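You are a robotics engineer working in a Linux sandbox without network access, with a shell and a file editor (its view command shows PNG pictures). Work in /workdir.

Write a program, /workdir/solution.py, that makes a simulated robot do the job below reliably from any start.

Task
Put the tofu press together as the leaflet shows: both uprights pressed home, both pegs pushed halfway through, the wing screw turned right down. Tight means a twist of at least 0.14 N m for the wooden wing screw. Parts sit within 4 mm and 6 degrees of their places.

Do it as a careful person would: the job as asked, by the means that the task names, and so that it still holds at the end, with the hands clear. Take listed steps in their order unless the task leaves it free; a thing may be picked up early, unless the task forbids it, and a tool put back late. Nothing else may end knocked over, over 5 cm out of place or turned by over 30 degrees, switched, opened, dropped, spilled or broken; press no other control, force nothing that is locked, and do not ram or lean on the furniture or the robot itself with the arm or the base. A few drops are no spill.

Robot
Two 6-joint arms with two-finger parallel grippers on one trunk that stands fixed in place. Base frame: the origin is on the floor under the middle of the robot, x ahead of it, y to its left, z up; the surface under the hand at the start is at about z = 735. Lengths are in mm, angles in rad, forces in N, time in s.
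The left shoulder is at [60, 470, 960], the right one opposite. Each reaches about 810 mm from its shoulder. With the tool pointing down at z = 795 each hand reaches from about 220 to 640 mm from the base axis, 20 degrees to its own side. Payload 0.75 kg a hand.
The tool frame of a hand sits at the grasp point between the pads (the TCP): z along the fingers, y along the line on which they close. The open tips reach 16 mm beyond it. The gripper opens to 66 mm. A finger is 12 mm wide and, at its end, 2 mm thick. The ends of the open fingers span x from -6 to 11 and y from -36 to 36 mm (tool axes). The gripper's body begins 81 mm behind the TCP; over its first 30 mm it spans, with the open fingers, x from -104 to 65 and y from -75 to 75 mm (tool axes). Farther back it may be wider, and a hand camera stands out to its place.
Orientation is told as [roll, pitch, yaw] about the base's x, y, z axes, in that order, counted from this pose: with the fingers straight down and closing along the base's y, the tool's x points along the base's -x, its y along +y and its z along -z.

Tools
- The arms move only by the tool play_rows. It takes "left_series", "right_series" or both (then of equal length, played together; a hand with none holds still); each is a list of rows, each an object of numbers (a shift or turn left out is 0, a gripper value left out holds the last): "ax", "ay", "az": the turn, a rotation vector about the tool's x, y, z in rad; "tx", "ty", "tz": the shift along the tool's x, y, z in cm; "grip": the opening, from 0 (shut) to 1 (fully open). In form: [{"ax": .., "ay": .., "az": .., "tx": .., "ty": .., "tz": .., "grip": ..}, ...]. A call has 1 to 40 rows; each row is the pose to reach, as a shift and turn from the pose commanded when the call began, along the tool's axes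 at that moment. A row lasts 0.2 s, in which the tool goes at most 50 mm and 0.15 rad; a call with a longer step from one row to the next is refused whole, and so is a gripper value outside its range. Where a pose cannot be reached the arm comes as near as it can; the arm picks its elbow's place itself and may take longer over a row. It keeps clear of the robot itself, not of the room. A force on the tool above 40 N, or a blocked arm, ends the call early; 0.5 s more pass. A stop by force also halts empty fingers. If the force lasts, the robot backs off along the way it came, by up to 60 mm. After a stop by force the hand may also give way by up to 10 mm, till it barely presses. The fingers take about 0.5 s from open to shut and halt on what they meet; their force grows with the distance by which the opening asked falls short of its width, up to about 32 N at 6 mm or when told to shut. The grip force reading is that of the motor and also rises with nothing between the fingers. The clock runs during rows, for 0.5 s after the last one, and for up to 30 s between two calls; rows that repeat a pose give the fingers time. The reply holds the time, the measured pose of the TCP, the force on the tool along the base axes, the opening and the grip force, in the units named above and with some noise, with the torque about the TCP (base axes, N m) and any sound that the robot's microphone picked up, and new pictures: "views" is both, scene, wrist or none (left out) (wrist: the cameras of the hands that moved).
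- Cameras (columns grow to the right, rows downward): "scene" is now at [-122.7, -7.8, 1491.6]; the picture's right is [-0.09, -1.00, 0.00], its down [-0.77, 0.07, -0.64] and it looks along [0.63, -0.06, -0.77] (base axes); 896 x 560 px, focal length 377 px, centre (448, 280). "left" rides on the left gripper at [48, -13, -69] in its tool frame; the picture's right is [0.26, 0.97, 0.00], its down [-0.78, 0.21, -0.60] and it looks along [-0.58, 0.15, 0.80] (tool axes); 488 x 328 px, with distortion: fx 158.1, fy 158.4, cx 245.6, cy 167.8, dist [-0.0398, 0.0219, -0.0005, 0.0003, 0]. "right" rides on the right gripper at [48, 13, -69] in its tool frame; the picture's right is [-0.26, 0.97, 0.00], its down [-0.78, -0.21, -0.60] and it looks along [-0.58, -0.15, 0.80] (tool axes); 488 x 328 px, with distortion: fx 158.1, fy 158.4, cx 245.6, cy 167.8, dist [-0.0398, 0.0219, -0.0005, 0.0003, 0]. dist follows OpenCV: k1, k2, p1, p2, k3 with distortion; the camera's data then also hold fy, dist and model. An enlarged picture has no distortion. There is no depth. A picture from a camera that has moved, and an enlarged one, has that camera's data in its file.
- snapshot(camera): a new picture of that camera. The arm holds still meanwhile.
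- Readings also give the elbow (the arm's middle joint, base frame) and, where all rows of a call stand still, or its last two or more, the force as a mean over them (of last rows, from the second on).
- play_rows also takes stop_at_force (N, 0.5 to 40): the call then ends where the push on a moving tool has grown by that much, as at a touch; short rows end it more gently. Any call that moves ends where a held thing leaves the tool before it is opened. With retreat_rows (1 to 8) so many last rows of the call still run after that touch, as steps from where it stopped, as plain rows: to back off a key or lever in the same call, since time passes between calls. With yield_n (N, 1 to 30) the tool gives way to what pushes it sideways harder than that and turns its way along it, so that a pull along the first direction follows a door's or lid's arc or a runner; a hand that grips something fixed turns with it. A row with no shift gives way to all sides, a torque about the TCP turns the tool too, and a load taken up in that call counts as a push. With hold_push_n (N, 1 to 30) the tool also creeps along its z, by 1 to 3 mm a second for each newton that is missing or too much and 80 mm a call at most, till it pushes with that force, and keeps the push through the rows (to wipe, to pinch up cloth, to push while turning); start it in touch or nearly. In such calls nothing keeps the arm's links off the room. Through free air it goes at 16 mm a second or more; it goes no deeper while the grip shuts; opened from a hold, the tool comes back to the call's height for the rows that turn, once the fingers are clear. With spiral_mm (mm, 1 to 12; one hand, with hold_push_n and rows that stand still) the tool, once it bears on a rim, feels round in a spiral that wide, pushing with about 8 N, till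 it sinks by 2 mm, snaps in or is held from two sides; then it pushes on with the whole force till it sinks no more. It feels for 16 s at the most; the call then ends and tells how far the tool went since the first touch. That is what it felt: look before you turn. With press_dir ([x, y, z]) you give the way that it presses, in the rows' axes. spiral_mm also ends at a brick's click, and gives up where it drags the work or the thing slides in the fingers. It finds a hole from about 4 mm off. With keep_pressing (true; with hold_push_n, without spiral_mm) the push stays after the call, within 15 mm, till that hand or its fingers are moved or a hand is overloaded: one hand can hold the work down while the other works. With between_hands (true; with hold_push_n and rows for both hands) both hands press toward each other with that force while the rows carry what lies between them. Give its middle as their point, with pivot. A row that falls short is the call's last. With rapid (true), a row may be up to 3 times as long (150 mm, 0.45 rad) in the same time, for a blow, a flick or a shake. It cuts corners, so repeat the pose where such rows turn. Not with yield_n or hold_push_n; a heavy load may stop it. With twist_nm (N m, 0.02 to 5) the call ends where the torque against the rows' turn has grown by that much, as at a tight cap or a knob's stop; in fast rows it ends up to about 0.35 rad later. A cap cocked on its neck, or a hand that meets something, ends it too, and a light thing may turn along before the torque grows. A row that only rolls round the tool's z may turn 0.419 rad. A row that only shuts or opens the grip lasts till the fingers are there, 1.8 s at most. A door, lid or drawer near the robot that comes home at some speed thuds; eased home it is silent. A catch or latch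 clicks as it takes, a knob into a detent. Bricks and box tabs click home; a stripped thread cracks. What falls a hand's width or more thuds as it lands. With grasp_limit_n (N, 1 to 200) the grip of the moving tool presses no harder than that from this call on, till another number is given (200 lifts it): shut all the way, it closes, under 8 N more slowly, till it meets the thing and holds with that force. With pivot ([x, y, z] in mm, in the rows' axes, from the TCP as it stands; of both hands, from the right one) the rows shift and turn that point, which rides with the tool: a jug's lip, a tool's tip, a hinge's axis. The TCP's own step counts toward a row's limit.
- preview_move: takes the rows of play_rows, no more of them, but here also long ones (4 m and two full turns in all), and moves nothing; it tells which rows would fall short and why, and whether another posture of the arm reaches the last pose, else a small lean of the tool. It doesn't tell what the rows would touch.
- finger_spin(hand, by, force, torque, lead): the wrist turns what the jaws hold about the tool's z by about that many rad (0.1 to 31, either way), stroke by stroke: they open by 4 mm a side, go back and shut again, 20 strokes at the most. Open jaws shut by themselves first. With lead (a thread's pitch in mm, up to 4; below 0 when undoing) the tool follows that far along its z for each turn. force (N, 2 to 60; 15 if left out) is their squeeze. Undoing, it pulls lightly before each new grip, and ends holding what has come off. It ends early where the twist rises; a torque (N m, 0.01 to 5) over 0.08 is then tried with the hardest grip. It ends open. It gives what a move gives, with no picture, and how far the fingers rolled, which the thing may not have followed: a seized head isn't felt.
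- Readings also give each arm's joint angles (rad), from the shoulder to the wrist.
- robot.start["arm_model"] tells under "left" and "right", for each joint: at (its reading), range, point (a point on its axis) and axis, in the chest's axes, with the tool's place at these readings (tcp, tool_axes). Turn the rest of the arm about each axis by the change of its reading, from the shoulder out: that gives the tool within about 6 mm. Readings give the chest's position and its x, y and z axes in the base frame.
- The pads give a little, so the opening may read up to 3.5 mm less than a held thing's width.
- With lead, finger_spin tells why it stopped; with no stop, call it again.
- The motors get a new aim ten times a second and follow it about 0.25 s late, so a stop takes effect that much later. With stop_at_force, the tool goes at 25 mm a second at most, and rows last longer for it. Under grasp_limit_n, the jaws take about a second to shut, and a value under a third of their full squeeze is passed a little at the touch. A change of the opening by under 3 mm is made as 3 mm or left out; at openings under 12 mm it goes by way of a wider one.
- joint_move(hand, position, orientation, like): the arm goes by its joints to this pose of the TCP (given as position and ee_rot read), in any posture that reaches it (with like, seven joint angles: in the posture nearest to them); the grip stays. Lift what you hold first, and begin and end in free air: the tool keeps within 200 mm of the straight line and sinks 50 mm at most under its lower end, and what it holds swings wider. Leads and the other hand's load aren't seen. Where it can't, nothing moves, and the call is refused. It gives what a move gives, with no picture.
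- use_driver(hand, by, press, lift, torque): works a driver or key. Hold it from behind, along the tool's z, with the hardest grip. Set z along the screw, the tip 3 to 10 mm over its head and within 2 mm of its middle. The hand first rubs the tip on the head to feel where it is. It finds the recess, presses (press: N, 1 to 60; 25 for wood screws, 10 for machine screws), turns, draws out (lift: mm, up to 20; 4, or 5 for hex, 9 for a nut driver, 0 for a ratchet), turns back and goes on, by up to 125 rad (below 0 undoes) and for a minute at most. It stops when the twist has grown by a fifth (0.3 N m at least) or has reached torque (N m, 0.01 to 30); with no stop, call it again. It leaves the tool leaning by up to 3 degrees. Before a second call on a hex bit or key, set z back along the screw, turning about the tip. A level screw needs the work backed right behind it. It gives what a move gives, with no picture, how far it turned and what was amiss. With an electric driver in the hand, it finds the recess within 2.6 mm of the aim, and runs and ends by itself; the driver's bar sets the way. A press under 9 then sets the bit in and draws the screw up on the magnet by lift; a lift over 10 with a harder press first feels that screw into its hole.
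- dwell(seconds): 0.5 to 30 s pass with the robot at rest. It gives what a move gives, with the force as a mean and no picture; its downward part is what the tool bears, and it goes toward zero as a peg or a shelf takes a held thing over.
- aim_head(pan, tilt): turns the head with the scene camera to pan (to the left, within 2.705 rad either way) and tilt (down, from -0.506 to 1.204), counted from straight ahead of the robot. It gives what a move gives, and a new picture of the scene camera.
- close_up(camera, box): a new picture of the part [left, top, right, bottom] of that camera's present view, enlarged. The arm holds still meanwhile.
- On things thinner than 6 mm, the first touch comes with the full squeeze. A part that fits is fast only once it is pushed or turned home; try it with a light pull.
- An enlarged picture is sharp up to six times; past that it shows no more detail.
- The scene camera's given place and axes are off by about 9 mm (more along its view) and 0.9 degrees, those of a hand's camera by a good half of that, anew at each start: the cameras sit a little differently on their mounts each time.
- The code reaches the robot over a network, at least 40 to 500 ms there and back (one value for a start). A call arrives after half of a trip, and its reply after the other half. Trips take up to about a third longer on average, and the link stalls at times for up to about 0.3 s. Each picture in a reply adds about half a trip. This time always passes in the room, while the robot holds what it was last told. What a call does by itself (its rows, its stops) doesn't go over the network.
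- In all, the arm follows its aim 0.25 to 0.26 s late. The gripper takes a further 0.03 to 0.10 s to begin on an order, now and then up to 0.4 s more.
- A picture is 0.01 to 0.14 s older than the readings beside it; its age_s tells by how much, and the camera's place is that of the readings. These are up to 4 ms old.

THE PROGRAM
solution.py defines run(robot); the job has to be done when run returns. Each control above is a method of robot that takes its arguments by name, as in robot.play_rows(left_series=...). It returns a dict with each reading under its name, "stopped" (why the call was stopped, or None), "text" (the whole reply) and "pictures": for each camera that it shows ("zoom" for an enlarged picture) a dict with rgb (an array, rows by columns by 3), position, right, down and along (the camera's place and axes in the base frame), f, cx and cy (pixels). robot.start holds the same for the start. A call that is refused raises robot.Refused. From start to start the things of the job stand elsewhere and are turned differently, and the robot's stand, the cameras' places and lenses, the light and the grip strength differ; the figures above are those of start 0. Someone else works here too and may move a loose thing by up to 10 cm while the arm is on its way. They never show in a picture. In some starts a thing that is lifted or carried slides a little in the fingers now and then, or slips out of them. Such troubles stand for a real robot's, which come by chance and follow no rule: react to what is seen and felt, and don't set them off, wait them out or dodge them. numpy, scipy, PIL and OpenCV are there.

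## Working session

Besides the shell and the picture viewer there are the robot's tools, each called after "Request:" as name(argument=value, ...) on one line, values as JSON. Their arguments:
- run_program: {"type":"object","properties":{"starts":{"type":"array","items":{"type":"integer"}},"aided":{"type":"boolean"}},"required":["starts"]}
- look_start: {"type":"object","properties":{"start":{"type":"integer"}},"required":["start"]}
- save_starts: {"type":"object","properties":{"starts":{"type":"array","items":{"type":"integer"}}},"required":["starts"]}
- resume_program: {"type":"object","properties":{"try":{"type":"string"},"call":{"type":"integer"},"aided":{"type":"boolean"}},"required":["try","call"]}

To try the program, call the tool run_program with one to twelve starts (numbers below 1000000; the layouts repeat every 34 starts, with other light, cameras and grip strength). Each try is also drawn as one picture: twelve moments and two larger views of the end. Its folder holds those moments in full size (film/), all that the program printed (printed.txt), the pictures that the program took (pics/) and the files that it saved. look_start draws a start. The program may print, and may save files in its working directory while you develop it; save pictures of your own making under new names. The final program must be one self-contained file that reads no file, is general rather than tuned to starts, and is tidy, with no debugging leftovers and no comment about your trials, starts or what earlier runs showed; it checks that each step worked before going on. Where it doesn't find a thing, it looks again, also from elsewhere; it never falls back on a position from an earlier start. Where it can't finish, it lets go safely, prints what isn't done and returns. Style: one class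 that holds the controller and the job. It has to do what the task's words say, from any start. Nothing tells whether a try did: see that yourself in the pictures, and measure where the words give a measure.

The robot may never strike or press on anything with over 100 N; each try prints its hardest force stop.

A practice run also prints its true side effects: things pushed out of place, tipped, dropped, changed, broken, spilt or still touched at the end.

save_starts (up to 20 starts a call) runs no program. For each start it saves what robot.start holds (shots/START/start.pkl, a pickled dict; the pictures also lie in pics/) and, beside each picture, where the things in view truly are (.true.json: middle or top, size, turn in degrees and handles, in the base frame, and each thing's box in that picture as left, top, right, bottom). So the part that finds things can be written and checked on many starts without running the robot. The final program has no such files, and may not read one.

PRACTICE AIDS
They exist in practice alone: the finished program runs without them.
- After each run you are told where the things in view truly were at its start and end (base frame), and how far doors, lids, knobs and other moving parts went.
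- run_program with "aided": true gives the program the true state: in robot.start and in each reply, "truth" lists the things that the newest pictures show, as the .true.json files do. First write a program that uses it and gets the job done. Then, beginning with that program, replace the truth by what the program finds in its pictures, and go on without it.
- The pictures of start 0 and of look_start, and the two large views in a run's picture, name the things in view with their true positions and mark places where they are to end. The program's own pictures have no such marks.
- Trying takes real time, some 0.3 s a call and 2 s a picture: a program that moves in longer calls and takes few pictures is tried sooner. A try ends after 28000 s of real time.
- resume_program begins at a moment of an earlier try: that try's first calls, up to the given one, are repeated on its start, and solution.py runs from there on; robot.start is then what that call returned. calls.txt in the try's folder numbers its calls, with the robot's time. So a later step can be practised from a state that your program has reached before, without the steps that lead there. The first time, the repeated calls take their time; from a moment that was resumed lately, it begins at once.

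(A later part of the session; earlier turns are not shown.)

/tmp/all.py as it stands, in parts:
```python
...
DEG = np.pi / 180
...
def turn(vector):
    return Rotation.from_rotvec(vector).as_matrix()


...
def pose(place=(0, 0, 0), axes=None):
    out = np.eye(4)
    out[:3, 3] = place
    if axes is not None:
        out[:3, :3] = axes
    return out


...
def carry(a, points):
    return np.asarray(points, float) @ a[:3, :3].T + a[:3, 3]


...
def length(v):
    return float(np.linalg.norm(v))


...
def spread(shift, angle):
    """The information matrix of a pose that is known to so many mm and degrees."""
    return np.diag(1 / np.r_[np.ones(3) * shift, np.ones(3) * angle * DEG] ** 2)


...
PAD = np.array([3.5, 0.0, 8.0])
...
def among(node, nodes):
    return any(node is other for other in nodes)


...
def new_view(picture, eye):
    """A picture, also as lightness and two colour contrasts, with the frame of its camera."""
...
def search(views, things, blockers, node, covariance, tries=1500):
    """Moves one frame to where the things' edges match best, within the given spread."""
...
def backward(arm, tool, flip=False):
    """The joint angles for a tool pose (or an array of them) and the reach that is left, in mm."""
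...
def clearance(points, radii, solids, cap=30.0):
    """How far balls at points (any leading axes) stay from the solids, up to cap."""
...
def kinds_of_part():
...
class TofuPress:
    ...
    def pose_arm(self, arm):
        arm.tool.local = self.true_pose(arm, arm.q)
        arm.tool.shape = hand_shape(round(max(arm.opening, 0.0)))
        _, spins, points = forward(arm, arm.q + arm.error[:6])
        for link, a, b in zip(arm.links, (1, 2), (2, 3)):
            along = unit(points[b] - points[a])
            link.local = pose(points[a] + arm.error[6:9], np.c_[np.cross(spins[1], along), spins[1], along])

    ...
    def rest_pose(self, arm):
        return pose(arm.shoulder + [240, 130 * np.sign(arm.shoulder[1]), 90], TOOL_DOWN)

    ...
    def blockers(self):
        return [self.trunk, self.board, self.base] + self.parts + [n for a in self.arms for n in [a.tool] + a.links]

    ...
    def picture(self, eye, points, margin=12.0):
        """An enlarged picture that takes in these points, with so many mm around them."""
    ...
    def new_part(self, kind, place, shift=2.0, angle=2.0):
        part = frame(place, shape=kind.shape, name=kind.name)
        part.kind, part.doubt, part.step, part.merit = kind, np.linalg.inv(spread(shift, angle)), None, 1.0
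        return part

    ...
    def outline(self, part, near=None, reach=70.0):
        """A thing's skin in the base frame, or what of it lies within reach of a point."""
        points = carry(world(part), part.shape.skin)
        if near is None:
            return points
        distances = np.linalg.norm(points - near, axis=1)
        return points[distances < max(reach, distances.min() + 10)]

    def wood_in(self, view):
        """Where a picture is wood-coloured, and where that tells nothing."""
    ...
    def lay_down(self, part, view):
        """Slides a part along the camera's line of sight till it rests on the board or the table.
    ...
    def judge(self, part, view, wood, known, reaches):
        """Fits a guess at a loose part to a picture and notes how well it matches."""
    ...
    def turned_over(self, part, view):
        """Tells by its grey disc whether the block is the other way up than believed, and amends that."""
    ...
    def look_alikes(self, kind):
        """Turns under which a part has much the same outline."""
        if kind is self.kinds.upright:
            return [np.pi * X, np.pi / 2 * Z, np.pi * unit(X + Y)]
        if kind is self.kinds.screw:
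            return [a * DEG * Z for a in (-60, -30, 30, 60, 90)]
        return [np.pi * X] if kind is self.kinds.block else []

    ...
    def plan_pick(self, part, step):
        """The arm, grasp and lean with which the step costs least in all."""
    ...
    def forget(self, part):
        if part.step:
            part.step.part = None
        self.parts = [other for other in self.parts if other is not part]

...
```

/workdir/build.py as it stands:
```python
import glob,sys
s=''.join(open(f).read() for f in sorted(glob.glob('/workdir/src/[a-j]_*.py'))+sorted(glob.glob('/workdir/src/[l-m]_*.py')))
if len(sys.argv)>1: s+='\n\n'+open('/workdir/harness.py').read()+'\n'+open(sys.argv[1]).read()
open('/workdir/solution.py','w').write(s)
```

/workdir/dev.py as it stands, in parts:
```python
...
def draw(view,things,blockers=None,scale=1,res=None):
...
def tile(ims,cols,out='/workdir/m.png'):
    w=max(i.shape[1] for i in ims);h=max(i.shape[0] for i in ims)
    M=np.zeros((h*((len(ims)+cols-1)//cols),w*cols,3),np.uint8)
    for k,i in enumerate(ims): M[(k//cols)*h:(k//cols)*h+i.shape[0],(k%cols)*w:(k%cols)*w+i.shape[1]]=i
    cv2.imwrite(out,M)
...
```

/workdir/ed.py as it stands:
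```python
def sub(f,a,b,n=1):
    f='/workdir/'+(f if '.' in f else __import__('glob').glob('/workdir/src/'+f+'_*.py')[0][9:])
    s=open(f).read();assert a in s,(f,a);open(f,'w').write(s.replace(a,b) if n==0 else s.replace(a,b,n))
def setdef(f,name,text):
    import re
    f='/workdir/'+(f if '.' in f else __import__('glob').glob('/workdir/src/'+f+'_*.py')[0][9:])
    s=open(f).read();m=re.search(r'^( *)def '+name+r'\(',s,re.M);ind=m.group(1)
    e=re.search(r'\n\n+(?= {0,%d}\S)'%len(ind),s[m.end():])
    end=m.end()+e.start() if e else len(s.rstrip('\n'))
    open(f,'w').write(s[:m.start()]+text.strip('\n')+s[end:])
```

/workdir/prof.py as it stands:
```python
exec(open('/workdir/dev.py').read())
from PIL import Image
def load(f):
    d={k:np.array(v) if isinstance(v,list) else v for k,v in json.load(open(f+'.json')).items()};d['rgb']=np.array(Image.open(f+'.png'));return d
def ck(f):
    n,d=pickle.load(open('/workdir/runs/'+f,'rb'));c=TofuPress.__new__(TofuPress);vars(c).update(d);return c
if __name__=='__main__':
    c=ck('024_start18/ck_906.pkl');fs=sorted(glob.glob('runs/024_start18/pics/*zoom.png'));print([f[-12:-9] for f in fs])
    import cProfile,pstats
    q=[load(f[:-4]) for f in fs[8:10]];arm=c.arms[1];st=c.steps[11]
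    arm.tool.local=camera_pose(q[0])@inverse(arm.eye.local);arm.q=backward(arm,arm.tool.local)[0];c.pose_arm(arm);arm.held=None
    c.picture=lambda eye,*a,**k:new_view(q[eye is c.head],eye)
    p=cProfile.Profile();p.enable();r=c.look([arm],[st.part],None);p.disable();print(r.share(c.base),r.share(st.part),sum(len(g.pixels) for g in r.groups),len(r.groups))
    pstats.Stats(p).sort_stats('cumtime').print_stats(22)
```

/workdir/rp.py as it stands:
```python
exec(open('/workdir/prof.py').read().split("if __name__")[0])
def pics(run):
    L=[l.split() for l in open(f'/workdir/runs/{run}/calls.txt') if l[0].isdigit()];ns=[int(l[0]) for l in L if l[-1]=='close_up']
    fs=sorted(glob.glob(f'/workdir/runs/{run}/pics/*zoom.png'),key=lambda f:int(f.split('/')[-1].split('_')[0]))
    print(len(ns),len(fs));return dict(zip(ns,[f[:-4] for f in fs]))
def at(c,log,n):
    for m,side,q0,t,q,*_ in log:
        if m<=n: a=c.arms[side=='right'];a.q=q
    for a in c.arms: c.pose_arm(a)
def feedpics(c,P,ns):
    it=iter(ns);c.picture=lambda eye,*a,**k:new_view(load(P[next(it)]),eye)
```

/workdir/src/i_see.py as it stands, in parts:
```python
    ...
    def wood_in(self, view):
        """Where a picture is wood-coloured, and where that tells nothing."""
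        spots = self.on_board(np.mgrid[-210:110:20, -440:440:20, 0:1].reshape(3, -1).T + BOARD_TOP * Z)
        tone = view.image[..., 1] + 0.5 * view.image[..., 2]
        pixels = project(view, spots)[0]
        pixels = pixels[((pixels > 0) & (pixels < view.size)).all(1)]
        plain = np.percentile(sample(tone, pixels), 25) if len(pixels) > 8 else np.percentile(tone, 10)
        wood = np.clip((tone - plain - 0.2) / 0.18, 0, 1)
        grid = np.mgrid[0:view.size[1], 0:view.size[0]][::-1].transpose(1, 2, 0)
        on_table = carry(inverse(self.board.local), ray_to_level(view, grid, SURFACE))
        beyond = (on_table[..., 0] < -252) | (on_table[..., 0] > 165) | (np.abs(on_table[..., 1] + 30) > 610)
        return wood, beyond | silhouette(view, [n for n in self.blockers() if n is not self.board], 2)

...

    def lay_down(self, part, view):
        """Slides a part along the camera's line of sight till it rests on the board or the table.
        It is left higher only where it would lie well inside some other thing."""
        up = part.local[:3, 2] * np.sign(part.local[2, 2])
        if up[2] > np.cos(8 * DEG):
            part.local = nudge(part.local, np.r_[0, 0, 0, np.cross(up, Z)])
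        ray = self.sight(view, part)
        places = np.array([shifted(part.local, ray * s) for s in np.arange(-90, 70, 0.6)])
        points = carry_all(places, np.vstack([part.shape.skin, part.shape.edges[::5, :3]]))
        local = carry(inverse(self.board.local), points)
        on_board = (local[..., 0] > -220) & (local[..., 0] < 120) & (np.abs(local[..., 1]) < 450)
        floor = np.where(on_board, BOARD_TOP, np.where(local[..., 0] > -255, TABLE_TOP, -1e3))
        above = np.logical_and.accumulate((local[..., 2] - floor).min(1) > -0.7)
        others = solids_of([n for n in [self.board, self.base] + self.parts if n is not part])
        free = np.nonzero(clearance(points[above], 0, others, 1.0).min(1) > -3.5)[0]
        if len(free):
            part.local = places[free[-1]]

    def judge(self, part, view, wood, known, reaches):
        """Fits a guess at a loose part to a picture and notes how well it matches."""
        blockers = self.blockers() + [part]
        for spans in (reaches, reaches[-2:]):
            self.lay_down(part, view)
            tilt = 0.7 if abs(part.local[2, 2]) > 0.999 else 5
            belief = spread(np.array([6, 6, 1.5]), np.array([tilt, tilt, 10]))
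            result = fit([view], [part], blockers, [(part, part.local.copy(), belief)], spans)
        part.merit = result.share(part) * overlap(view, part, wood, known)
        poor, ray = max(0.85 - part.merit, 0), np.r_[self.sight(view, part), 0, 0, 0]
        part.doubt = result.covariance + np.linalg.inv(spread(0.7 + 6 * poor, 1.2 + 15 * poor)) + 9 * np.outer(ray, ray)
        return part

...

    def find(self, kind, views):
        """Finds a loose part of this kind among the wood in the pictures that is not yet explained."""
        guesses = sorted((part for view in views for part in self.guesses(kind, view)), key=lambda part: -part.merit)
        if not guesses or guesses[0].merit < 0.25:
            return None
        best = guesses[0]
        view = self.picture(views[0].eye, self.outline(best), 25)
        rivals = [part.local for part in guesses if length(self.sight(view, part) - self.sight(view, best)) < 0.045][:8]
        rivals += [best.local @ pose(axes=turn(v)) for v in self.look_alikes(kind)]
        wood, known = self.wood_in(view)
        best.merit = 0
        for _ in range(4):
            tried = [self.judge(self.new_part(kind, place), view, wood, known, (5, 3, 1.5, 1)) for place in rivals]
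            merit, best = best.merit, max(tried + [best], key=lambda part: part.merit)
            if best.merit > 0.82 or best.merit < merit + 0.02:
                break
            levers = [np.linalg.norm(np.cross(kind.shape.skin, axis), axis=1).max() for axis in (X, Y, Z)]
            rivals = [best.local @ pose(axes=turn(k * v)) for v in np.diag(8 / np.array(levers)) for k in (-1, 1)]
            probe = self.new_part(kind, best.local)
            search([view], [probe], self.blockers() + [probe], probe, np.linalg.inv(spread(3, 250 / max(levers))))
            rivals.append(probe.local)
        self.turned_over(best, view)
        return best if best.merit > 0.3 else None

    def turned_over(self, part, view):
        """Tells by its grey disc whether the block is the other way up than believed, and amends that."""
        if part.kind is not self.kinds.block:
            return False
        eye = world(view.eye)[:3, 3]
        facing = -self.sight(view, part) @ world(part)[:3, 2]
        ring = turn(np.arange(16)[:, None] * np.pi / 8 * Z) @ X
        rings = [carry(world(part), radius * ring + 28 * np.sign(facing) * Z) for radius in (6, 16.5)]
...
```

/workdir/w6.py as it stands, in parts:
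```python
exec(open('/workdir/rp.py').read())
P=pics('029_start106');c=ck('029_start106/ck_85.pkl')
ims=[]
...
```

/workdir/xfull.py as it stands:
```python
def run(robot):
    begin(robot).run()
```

View /workdir/m.png

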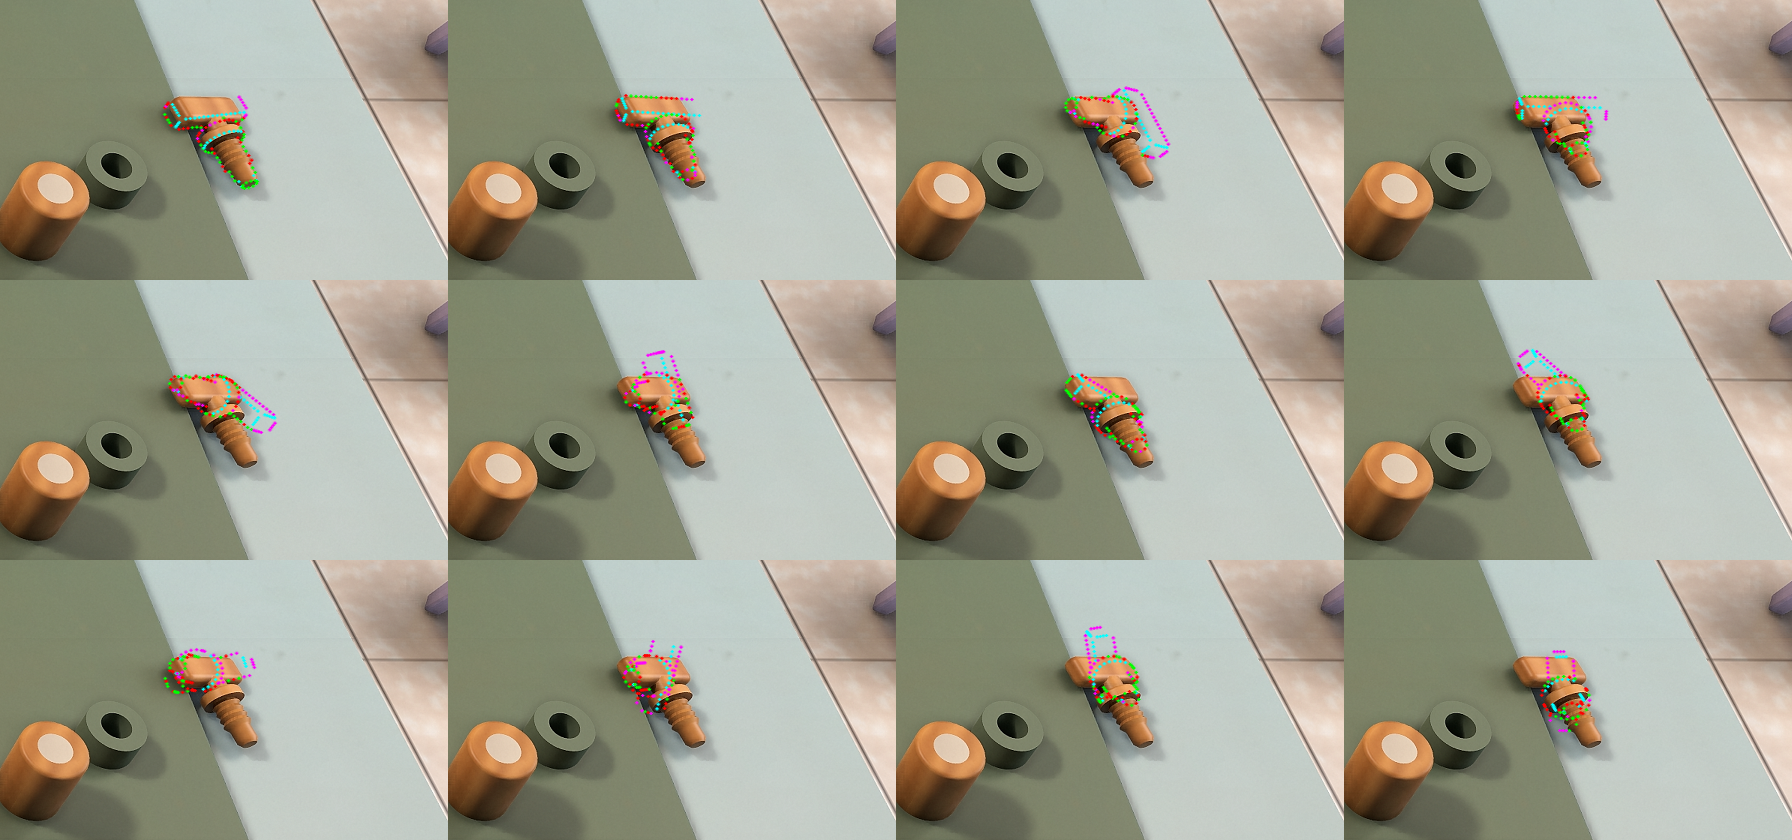

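```bash
cd /workdir; export OMP_NUM_THREADS=1 OPENBLAS_NUM_THREADS=1; cat > /tmp/e.py <<'E'
from ed import *
sub('i','(on_table[..., 0] > 165)','(on_table[..., 0] > 130)')
setdef('i','find','''
    def find(self, kind, views):
        """Finds a loose part of this kind among the wood in the pictures that is not yet explained."""
        guesses = sorted((part for view in views for part in self.guesses(kind, view)), key=lambda part: -part.merit)
        found = []
        while guesses and guesses[0].merit > 0.2 and len(found) < 3 and all(part.merit < 0.6 for part in found):
            sight = self.sight(views[0], guesses[0])
            alike = [part for part in guesses if length(self.sight(views[0], part) - sight) < 0.045]
            found.append(self.refine(alike[:8], self.picture(views[0].eye, self.outline(alike[0]), 25)))
            guesses = [part for part in guesses if not among(part, alike)]
        return max((part for part in found if part.merit > 0.35), key=lambda part: part.merit, default=None)

    def refine(self, guesses, view):
        """The best of these guesses at one part, and of poses like them, by an enlarged picture."""
        best, kind = guesses[0], guesses[0].kind
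        rivals = [part.local for part in guesses] + [best.local @ pose(axes=turn(v)) for v in self.look_alikes(kind)]
        wood, known = self.wood_in(view)
        best.merit = 0
        for _ in range(4):
            tried = [self.judge(self.new_part(kind, place), view, wood, known, (5, 3, 1.5, 1)) for place in rivals]
            merit, best = best.merit, max(tried + [best], key=lambda part: part.merit)
            if best.merit > 0.82 or best.merit < merit + 0.02:
                break
            levers = [np.linalg.norm(np.cross(kind.shape.skin, axis), axis=1).max() for axis in (X, Y, Z)]
            rivals = [best.local @ pose(axes=turn(k * v)) for v in np.diag(8 / np.array(levers)) for k in (-1, 1)]
            probe = self.new_part(kind, best.local)
            search([view], [probe], self.blockers() + [probe], probe, np.linalg.inv(spread(3, 250 / max(levers))))
            rivals.append(probe.local)
        self.turned_over(best, view)
        return best
''')
E
PYTHONPATH=. python3 /tmp/e.py
cat > w8.py <<'E'
exec(open('/workdir/rp.py').read())
P=pics('029_start106');c=ck('029_start106/ck_85.pkl');c.kinds.long.__dict__.update(vars(kinds_of_part().long))
for a in c.arms:
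    if a.held: c.forget(a.held);a.held=None
    a.q=backward(a,c.rest_pose(a))[0];c.pose_arm(a)
vs=[new_view(load(P[n]),c.head) for n in (88,89)]
c.picture=lambda *a,**k:vs[0]
for g in c.guesses(c.kinds.long,vs[0])+c.guesses(c.kinds.long,vs[1]): print(g.local[:3,3],np.arccos(g.local[2,2])/DEG,g.merit)
p=c.find(c.kinds.long,vs);print(p.local,p.merit);c.parts.append(p)
tile([draw(vs[0],[p],c.blockers(),1.5)],1)
o=c.plan_pick(p,c.steps[1]);print(o.cost,o.arm.side,o.direct,p.kind.widths[o.index],carry(p.kind.grasps[o.index],PAD))
E
python3 w8.py & python3 offfind.py 42 43 34; wait
```

```text
132 132
[543.23 256.98 779.6 ] 0.10601214752477797 0.19945018628506297
[543.2  244.35 779.51] 0.1913242512801299 0.18018232490093916
[543.41 282.97 779.54] 0.2475056589478199 0.12176712964369636
[562.96 265.45 757.04] 88.96465831145274 0.44135497415865893
[562.35 266.07 757.74] 90.969371340004 0.5822239439677905
[560.07 249.92 759.59] 89.0158090261456 0.3320859512783797
[527.89 251.63 779.23] 179.73973772942722 0.2827682291120805
[534.21 250.35 779.55] 179.8932575396605 0.1753882788832963
[536.39 238.49 779.42] 179.9384491730547 0.1629780142490828
[ 464.43 -634.12  767.62] 0.48593928531375136 0.09765061614542116
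[ 385.65 -636.06  767.5 ] 0.06770924779029258 0.09923364219390016
[ 405.14 -638.38  767.49] 0.1507481426067502 0.16572898334392636
[ 405.98 -660.52  743.61] 83.98601064714248 0.2855990552459617
[ 456.15 -661.88  742.06] 84.58917989711523 0.20309567098629056
[ 383.26 -660.45  743.27] 84.48770530614495 0.2778144850858386
[ 440.1  -638.39  767.73] 179.81783934451423 0.10638659219833829
[ 418.   -633.92  767.56] 179.81997991667265 0.11611887030509642
[ 379.73 -637.99  767.76] 179.87887268079868 0.167555055598041
[[  0.02   0.01  -1.   563.39]
 [  0.05  -1.    -0.01 266.55]
 [ -1.    -0.05  -0.02 756.63]
 [  0.     0.     0.     1.  ]] 0.5819149242144035
9.698655126082453 left True 14.6 [-4.  77.7 27. ]
42 [-1. -2.  9.]0.83 | beam 0.95 -0,-0,0 t0/0 | plate 0.94 -0,0,0 t0/0 | right 0.89 0,0,0 t90/90 | right 0.95 -0,0,-0 t100/100 | block 0.86 0,-0,-1 t0/0 | screw 0.62 -2,-0,-1 t82/88 12 22s
43 [  1.  -1. -18.]0.80 | beam 0.90 0,-0,-0 t0/0 | plate 0.94 0,-0,-0 t0/0 | right 0.92 0,0,-0 t90/90 | right 0.89 -0,-0,-0 t90/90 | block 0.88 1,-0,-1 t0/0 | screw 0.64 -3,-2,-1 t98/103 12 20s
34 [-0.  2.  6.]0.81 | beam 0.95 0,-0,-0 t0/0 | plate 0.94 -0,0,0 t0/0 | right 0.89 1,0,-1 t0/0 | right 0.91 -1,-0,1 t79/80 | block 0.88 0,-0,-1 t0/0 | screw 0.65 1,-0,-0 t100/103 12 23s
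```

View /workdir/m.png

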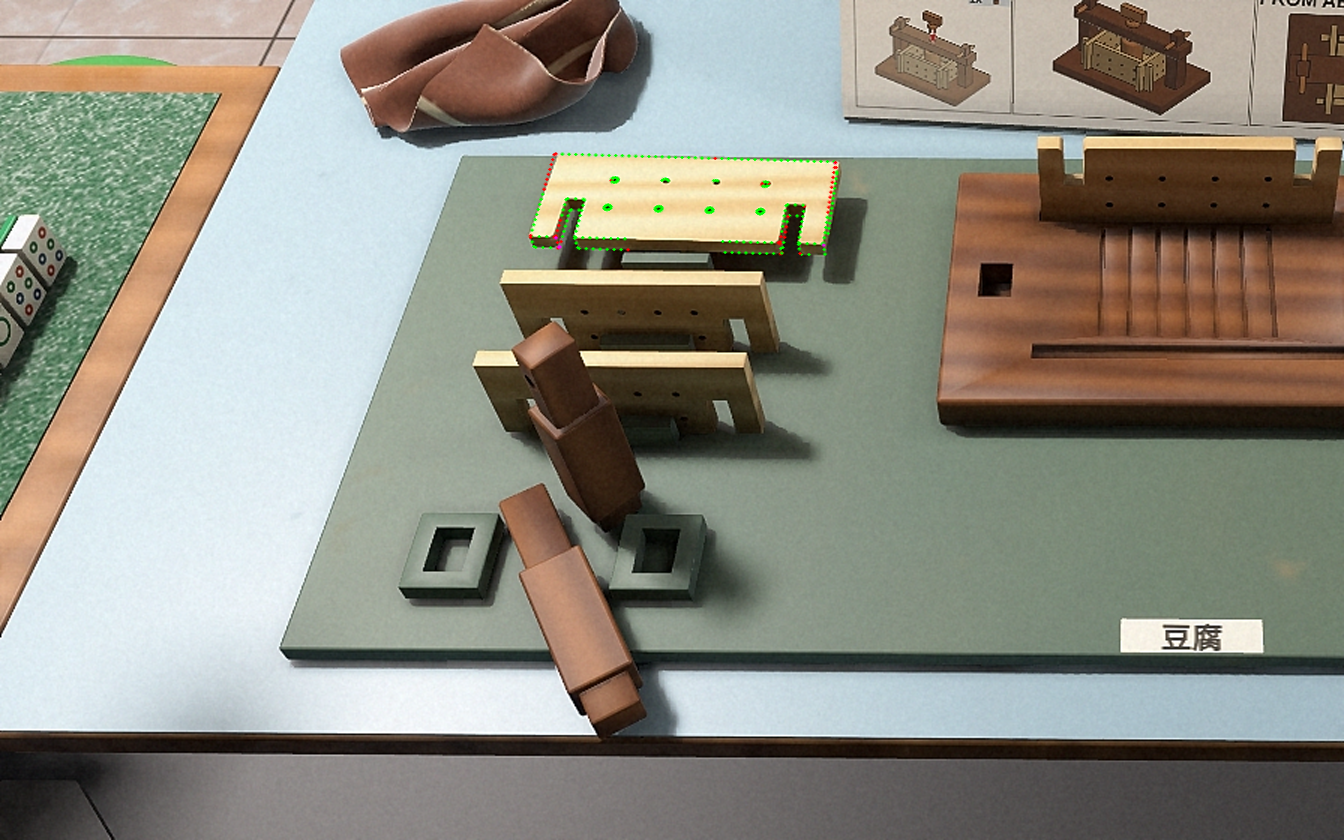

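```bash
cd /workdir; export OMP_NUM_THREADS=1 OPENBLAS_NUM_THREADS=1; cat > /tmp/e.py <<'E'
from ed import *
sub('i','''    def lay_down(self, part, view):
        """Slides a part along the camera's line of sight till it rests on the board or the table.
        It is left higher only where it would lie well inside some other thing."""''','''    def lay_down(self, part, view, perched):
        """Slides a part along the camera's line of sight till it rests on the board or the table. It is left
        higher where it would lie well inside some other thing or, if perched, on the first thing it meets."""''')
sub('i','''        free = np.nonzero(clearance(points[above], 0, others, 1.0).min(1) > -3.5)[0]
''','''        room = clearance(points[above], 0, others, 1.0).min(1)
        free = np.nonzero(np.logical_and.accumulate(room > -0.7) if perched else room > -3.5)[0]
''')
sub('i','def judge(self, part, view, wood, known, reaches):','def judge(self, part, view, wood, known, reaches=(5, 3, 1.5, 1), perched=False):')
sub('i','self.lay_down(part, view)','self.lay_down(part, view, perched)')
sub('i','''view, wood, known, (5, 3, 1.5, 1)) for place in rivals]
''','''view, wood, known) for place in rivals]
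            tried.append(self.judge(self.new_part(kind, best.local), view, wood, known, perched=True))
''')
E
PYTHONPATH=. python3 /tmp/e.py; (python3 w8.py | tail -6) & python3 offfind.py 42 43 34 38 45 40; wait; cat src/b_shape.py | tail -40
```

```text
[ 379.73 -637.99  767.76] 179.87887268079868 0.167555055598041
[[  0.    -0.03  -1.   551.9 ]
 [  0.    -1.     0.03 261.41]
 [ -1.    -0.    -0.   769.01]
 [  0.     0.     0.     1.  ]] 0.6345405633371156
6.7841397773908865 left True 14.6 [-4.  77.7 27. ]
42 [-1. -2.  9.]0.83 | beam 0.95 -0,-0,0 t0/0 | plate 0.94 -0,0,0 t0/0 | right 0.89 0,0,0 t90/90 | right 0.95 -0,0,-0 t100/100 | block 0.86 0,-0,-1 t0/0 | screw 0.62 -2,-0,-1 t82/88 12 25s
43 [  1.  -1. -18.]0.80 | beam 0.90 0,-0,-0 t0/0 | plate 0.94 0,-0,-0 t0/0 | right 0.92 0,0,-0 t90/90 | right 0.89 -0,-0,-0 t90/90 | block 0.88 1,-0,-1 t0/0 | screw 0.64 -3,-2,-1 t98/103 12 31s
34 [-0.  2.  6.]0.81 | beam 0.95 0,-0,-0 t0/0 | plate 0.94 -0,0,0 t0/0 | right 0.89 1,0,-1 t0/0 | right 0.91 -1,-0,1 t79/80 | block 0.88 0,-0,-1 t0/0 | screw 0.65 1,-0,-0 t100/103 12 36s
38 [  1.  -2. -14.]0.84 | beam 0.87 0,-0,-0 t0/0 | plate 0.94 -0,0,0 t0/0 | right 0.91 0,0,-0 t90/90 | right 0.89 0,0,-0 t0/0 | block 0.94 1,-0,-1 t90/90 | screw 0.72 0,-1,-0 t107/112 12 38s
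45 [  0.  -4. -10.]0.83 | beam 0.94 0,-0,-0 t0/0 | plate 0.94 -0,-0,0 t0/0 | right 0.94 0,0,0 t96/96 | right 0.92 0,0,-0 t90/90 | block 0.86 0,-0,-1 t0/0 | screw 0.72 0,1,1 t105/106 12 37s
40 [-0.  0.  2.]0.84 | beam 0.84 -0,-0,0 t0/0 | plate 0.94 -0,-0,0 t0/0 | right 0.88 0,0,-0 t90/90 | right 0.89 1,0,-1 t106/105 | block 0.86 0,-0,-1 t0/0 | screw 0.75 0,-0,-0 t101/103 12 31s
def add_circle(shape, centre, normal, radius, rounding=0.0, hole=False, weight=1.0):
    normal = np.asarray(normal, float)
    across = unit(np.cross(normal, X if abs(normal[0]) < 0.9 else Y))
    for angle in np.linspace(0, 2 * np.pi, max(10, int(radius * 1.8)), endpoint=False):
        out = turn(angle * normal) @ across
        point = np.asarray(centre) + (radius - rounding) * out - rounding * normal
        shape.edges.append(np.r_[point, np.cross(normal, out), normal, -out if hole else out,
                                 rounding, weight, 0])


def add_rod(shape, radius, low, high, rounding=0.0, ends=(1, 1), centre=(0, 0), weight=1.0):
    """A round piece along z."""
    trim = min(rounding + 0.8, 0.4 * (high - low))
    for level in np.linspace(low + trim, high - trim, max(2, int((high - low) / 3))):
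        for side in (-1, 1):
            shape.edges.append(np.r_[centre, level, Z, X, Y, radius, weight, side])
    for level, sign, share in ((low, -1, ends[0]), (high, 1, ends[1])):
        if share:
            add_circle(shape, np.r_[centre, level], sign * Z, radius, rounding, weight=weight * share)
    add_solid(shape, np.r_[np.array(centre) - radius, low], np.r_[np.array(centre) + radius, high],
              round_=True)


def finished(shape):
    """Adds the corners of each solid and a net of points over the shape's skin."""
    shape.edges = np.array(shape.edges).reshape(-1, 15)
    shape.hulls, skin = [], [np.zeros((0, 3))]
    for place, half, round_ in shape.solids:
        counts = np.clip(np.ceil(half / 7), 1, 12).astype(int) + 1
        net = np.stack(np.meshgrid(*(np.linspace(-1, 1, n) for n in counts)), -1).reshape(-1, 3)
        net = net[np.abs(net).max(1) == 1]
        hull = net[np.abs(net).min(1) == 1]
        if round_:
            ring = [(np.cos(a), np.sin(a)) for a in np.arange(12) * np.pi / 6]
            net = np.array([(*r, z) for z in np.linspace(-1, 1, counts[2]) for r in ring])
            hull = net[np.abs(net[:, 2]) == 1]
        shape.hulls.append(carry(place, hull * half))
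        skin.append(carry(place, net * half))
    shape.skin = np.vstack(skin)
    return shape
```

```bash
cd /workdir; python3 build.py xfull.py; python3 -c "import ast;ast.parse(open('solution.py').read())"
```

```text
(no output)
```

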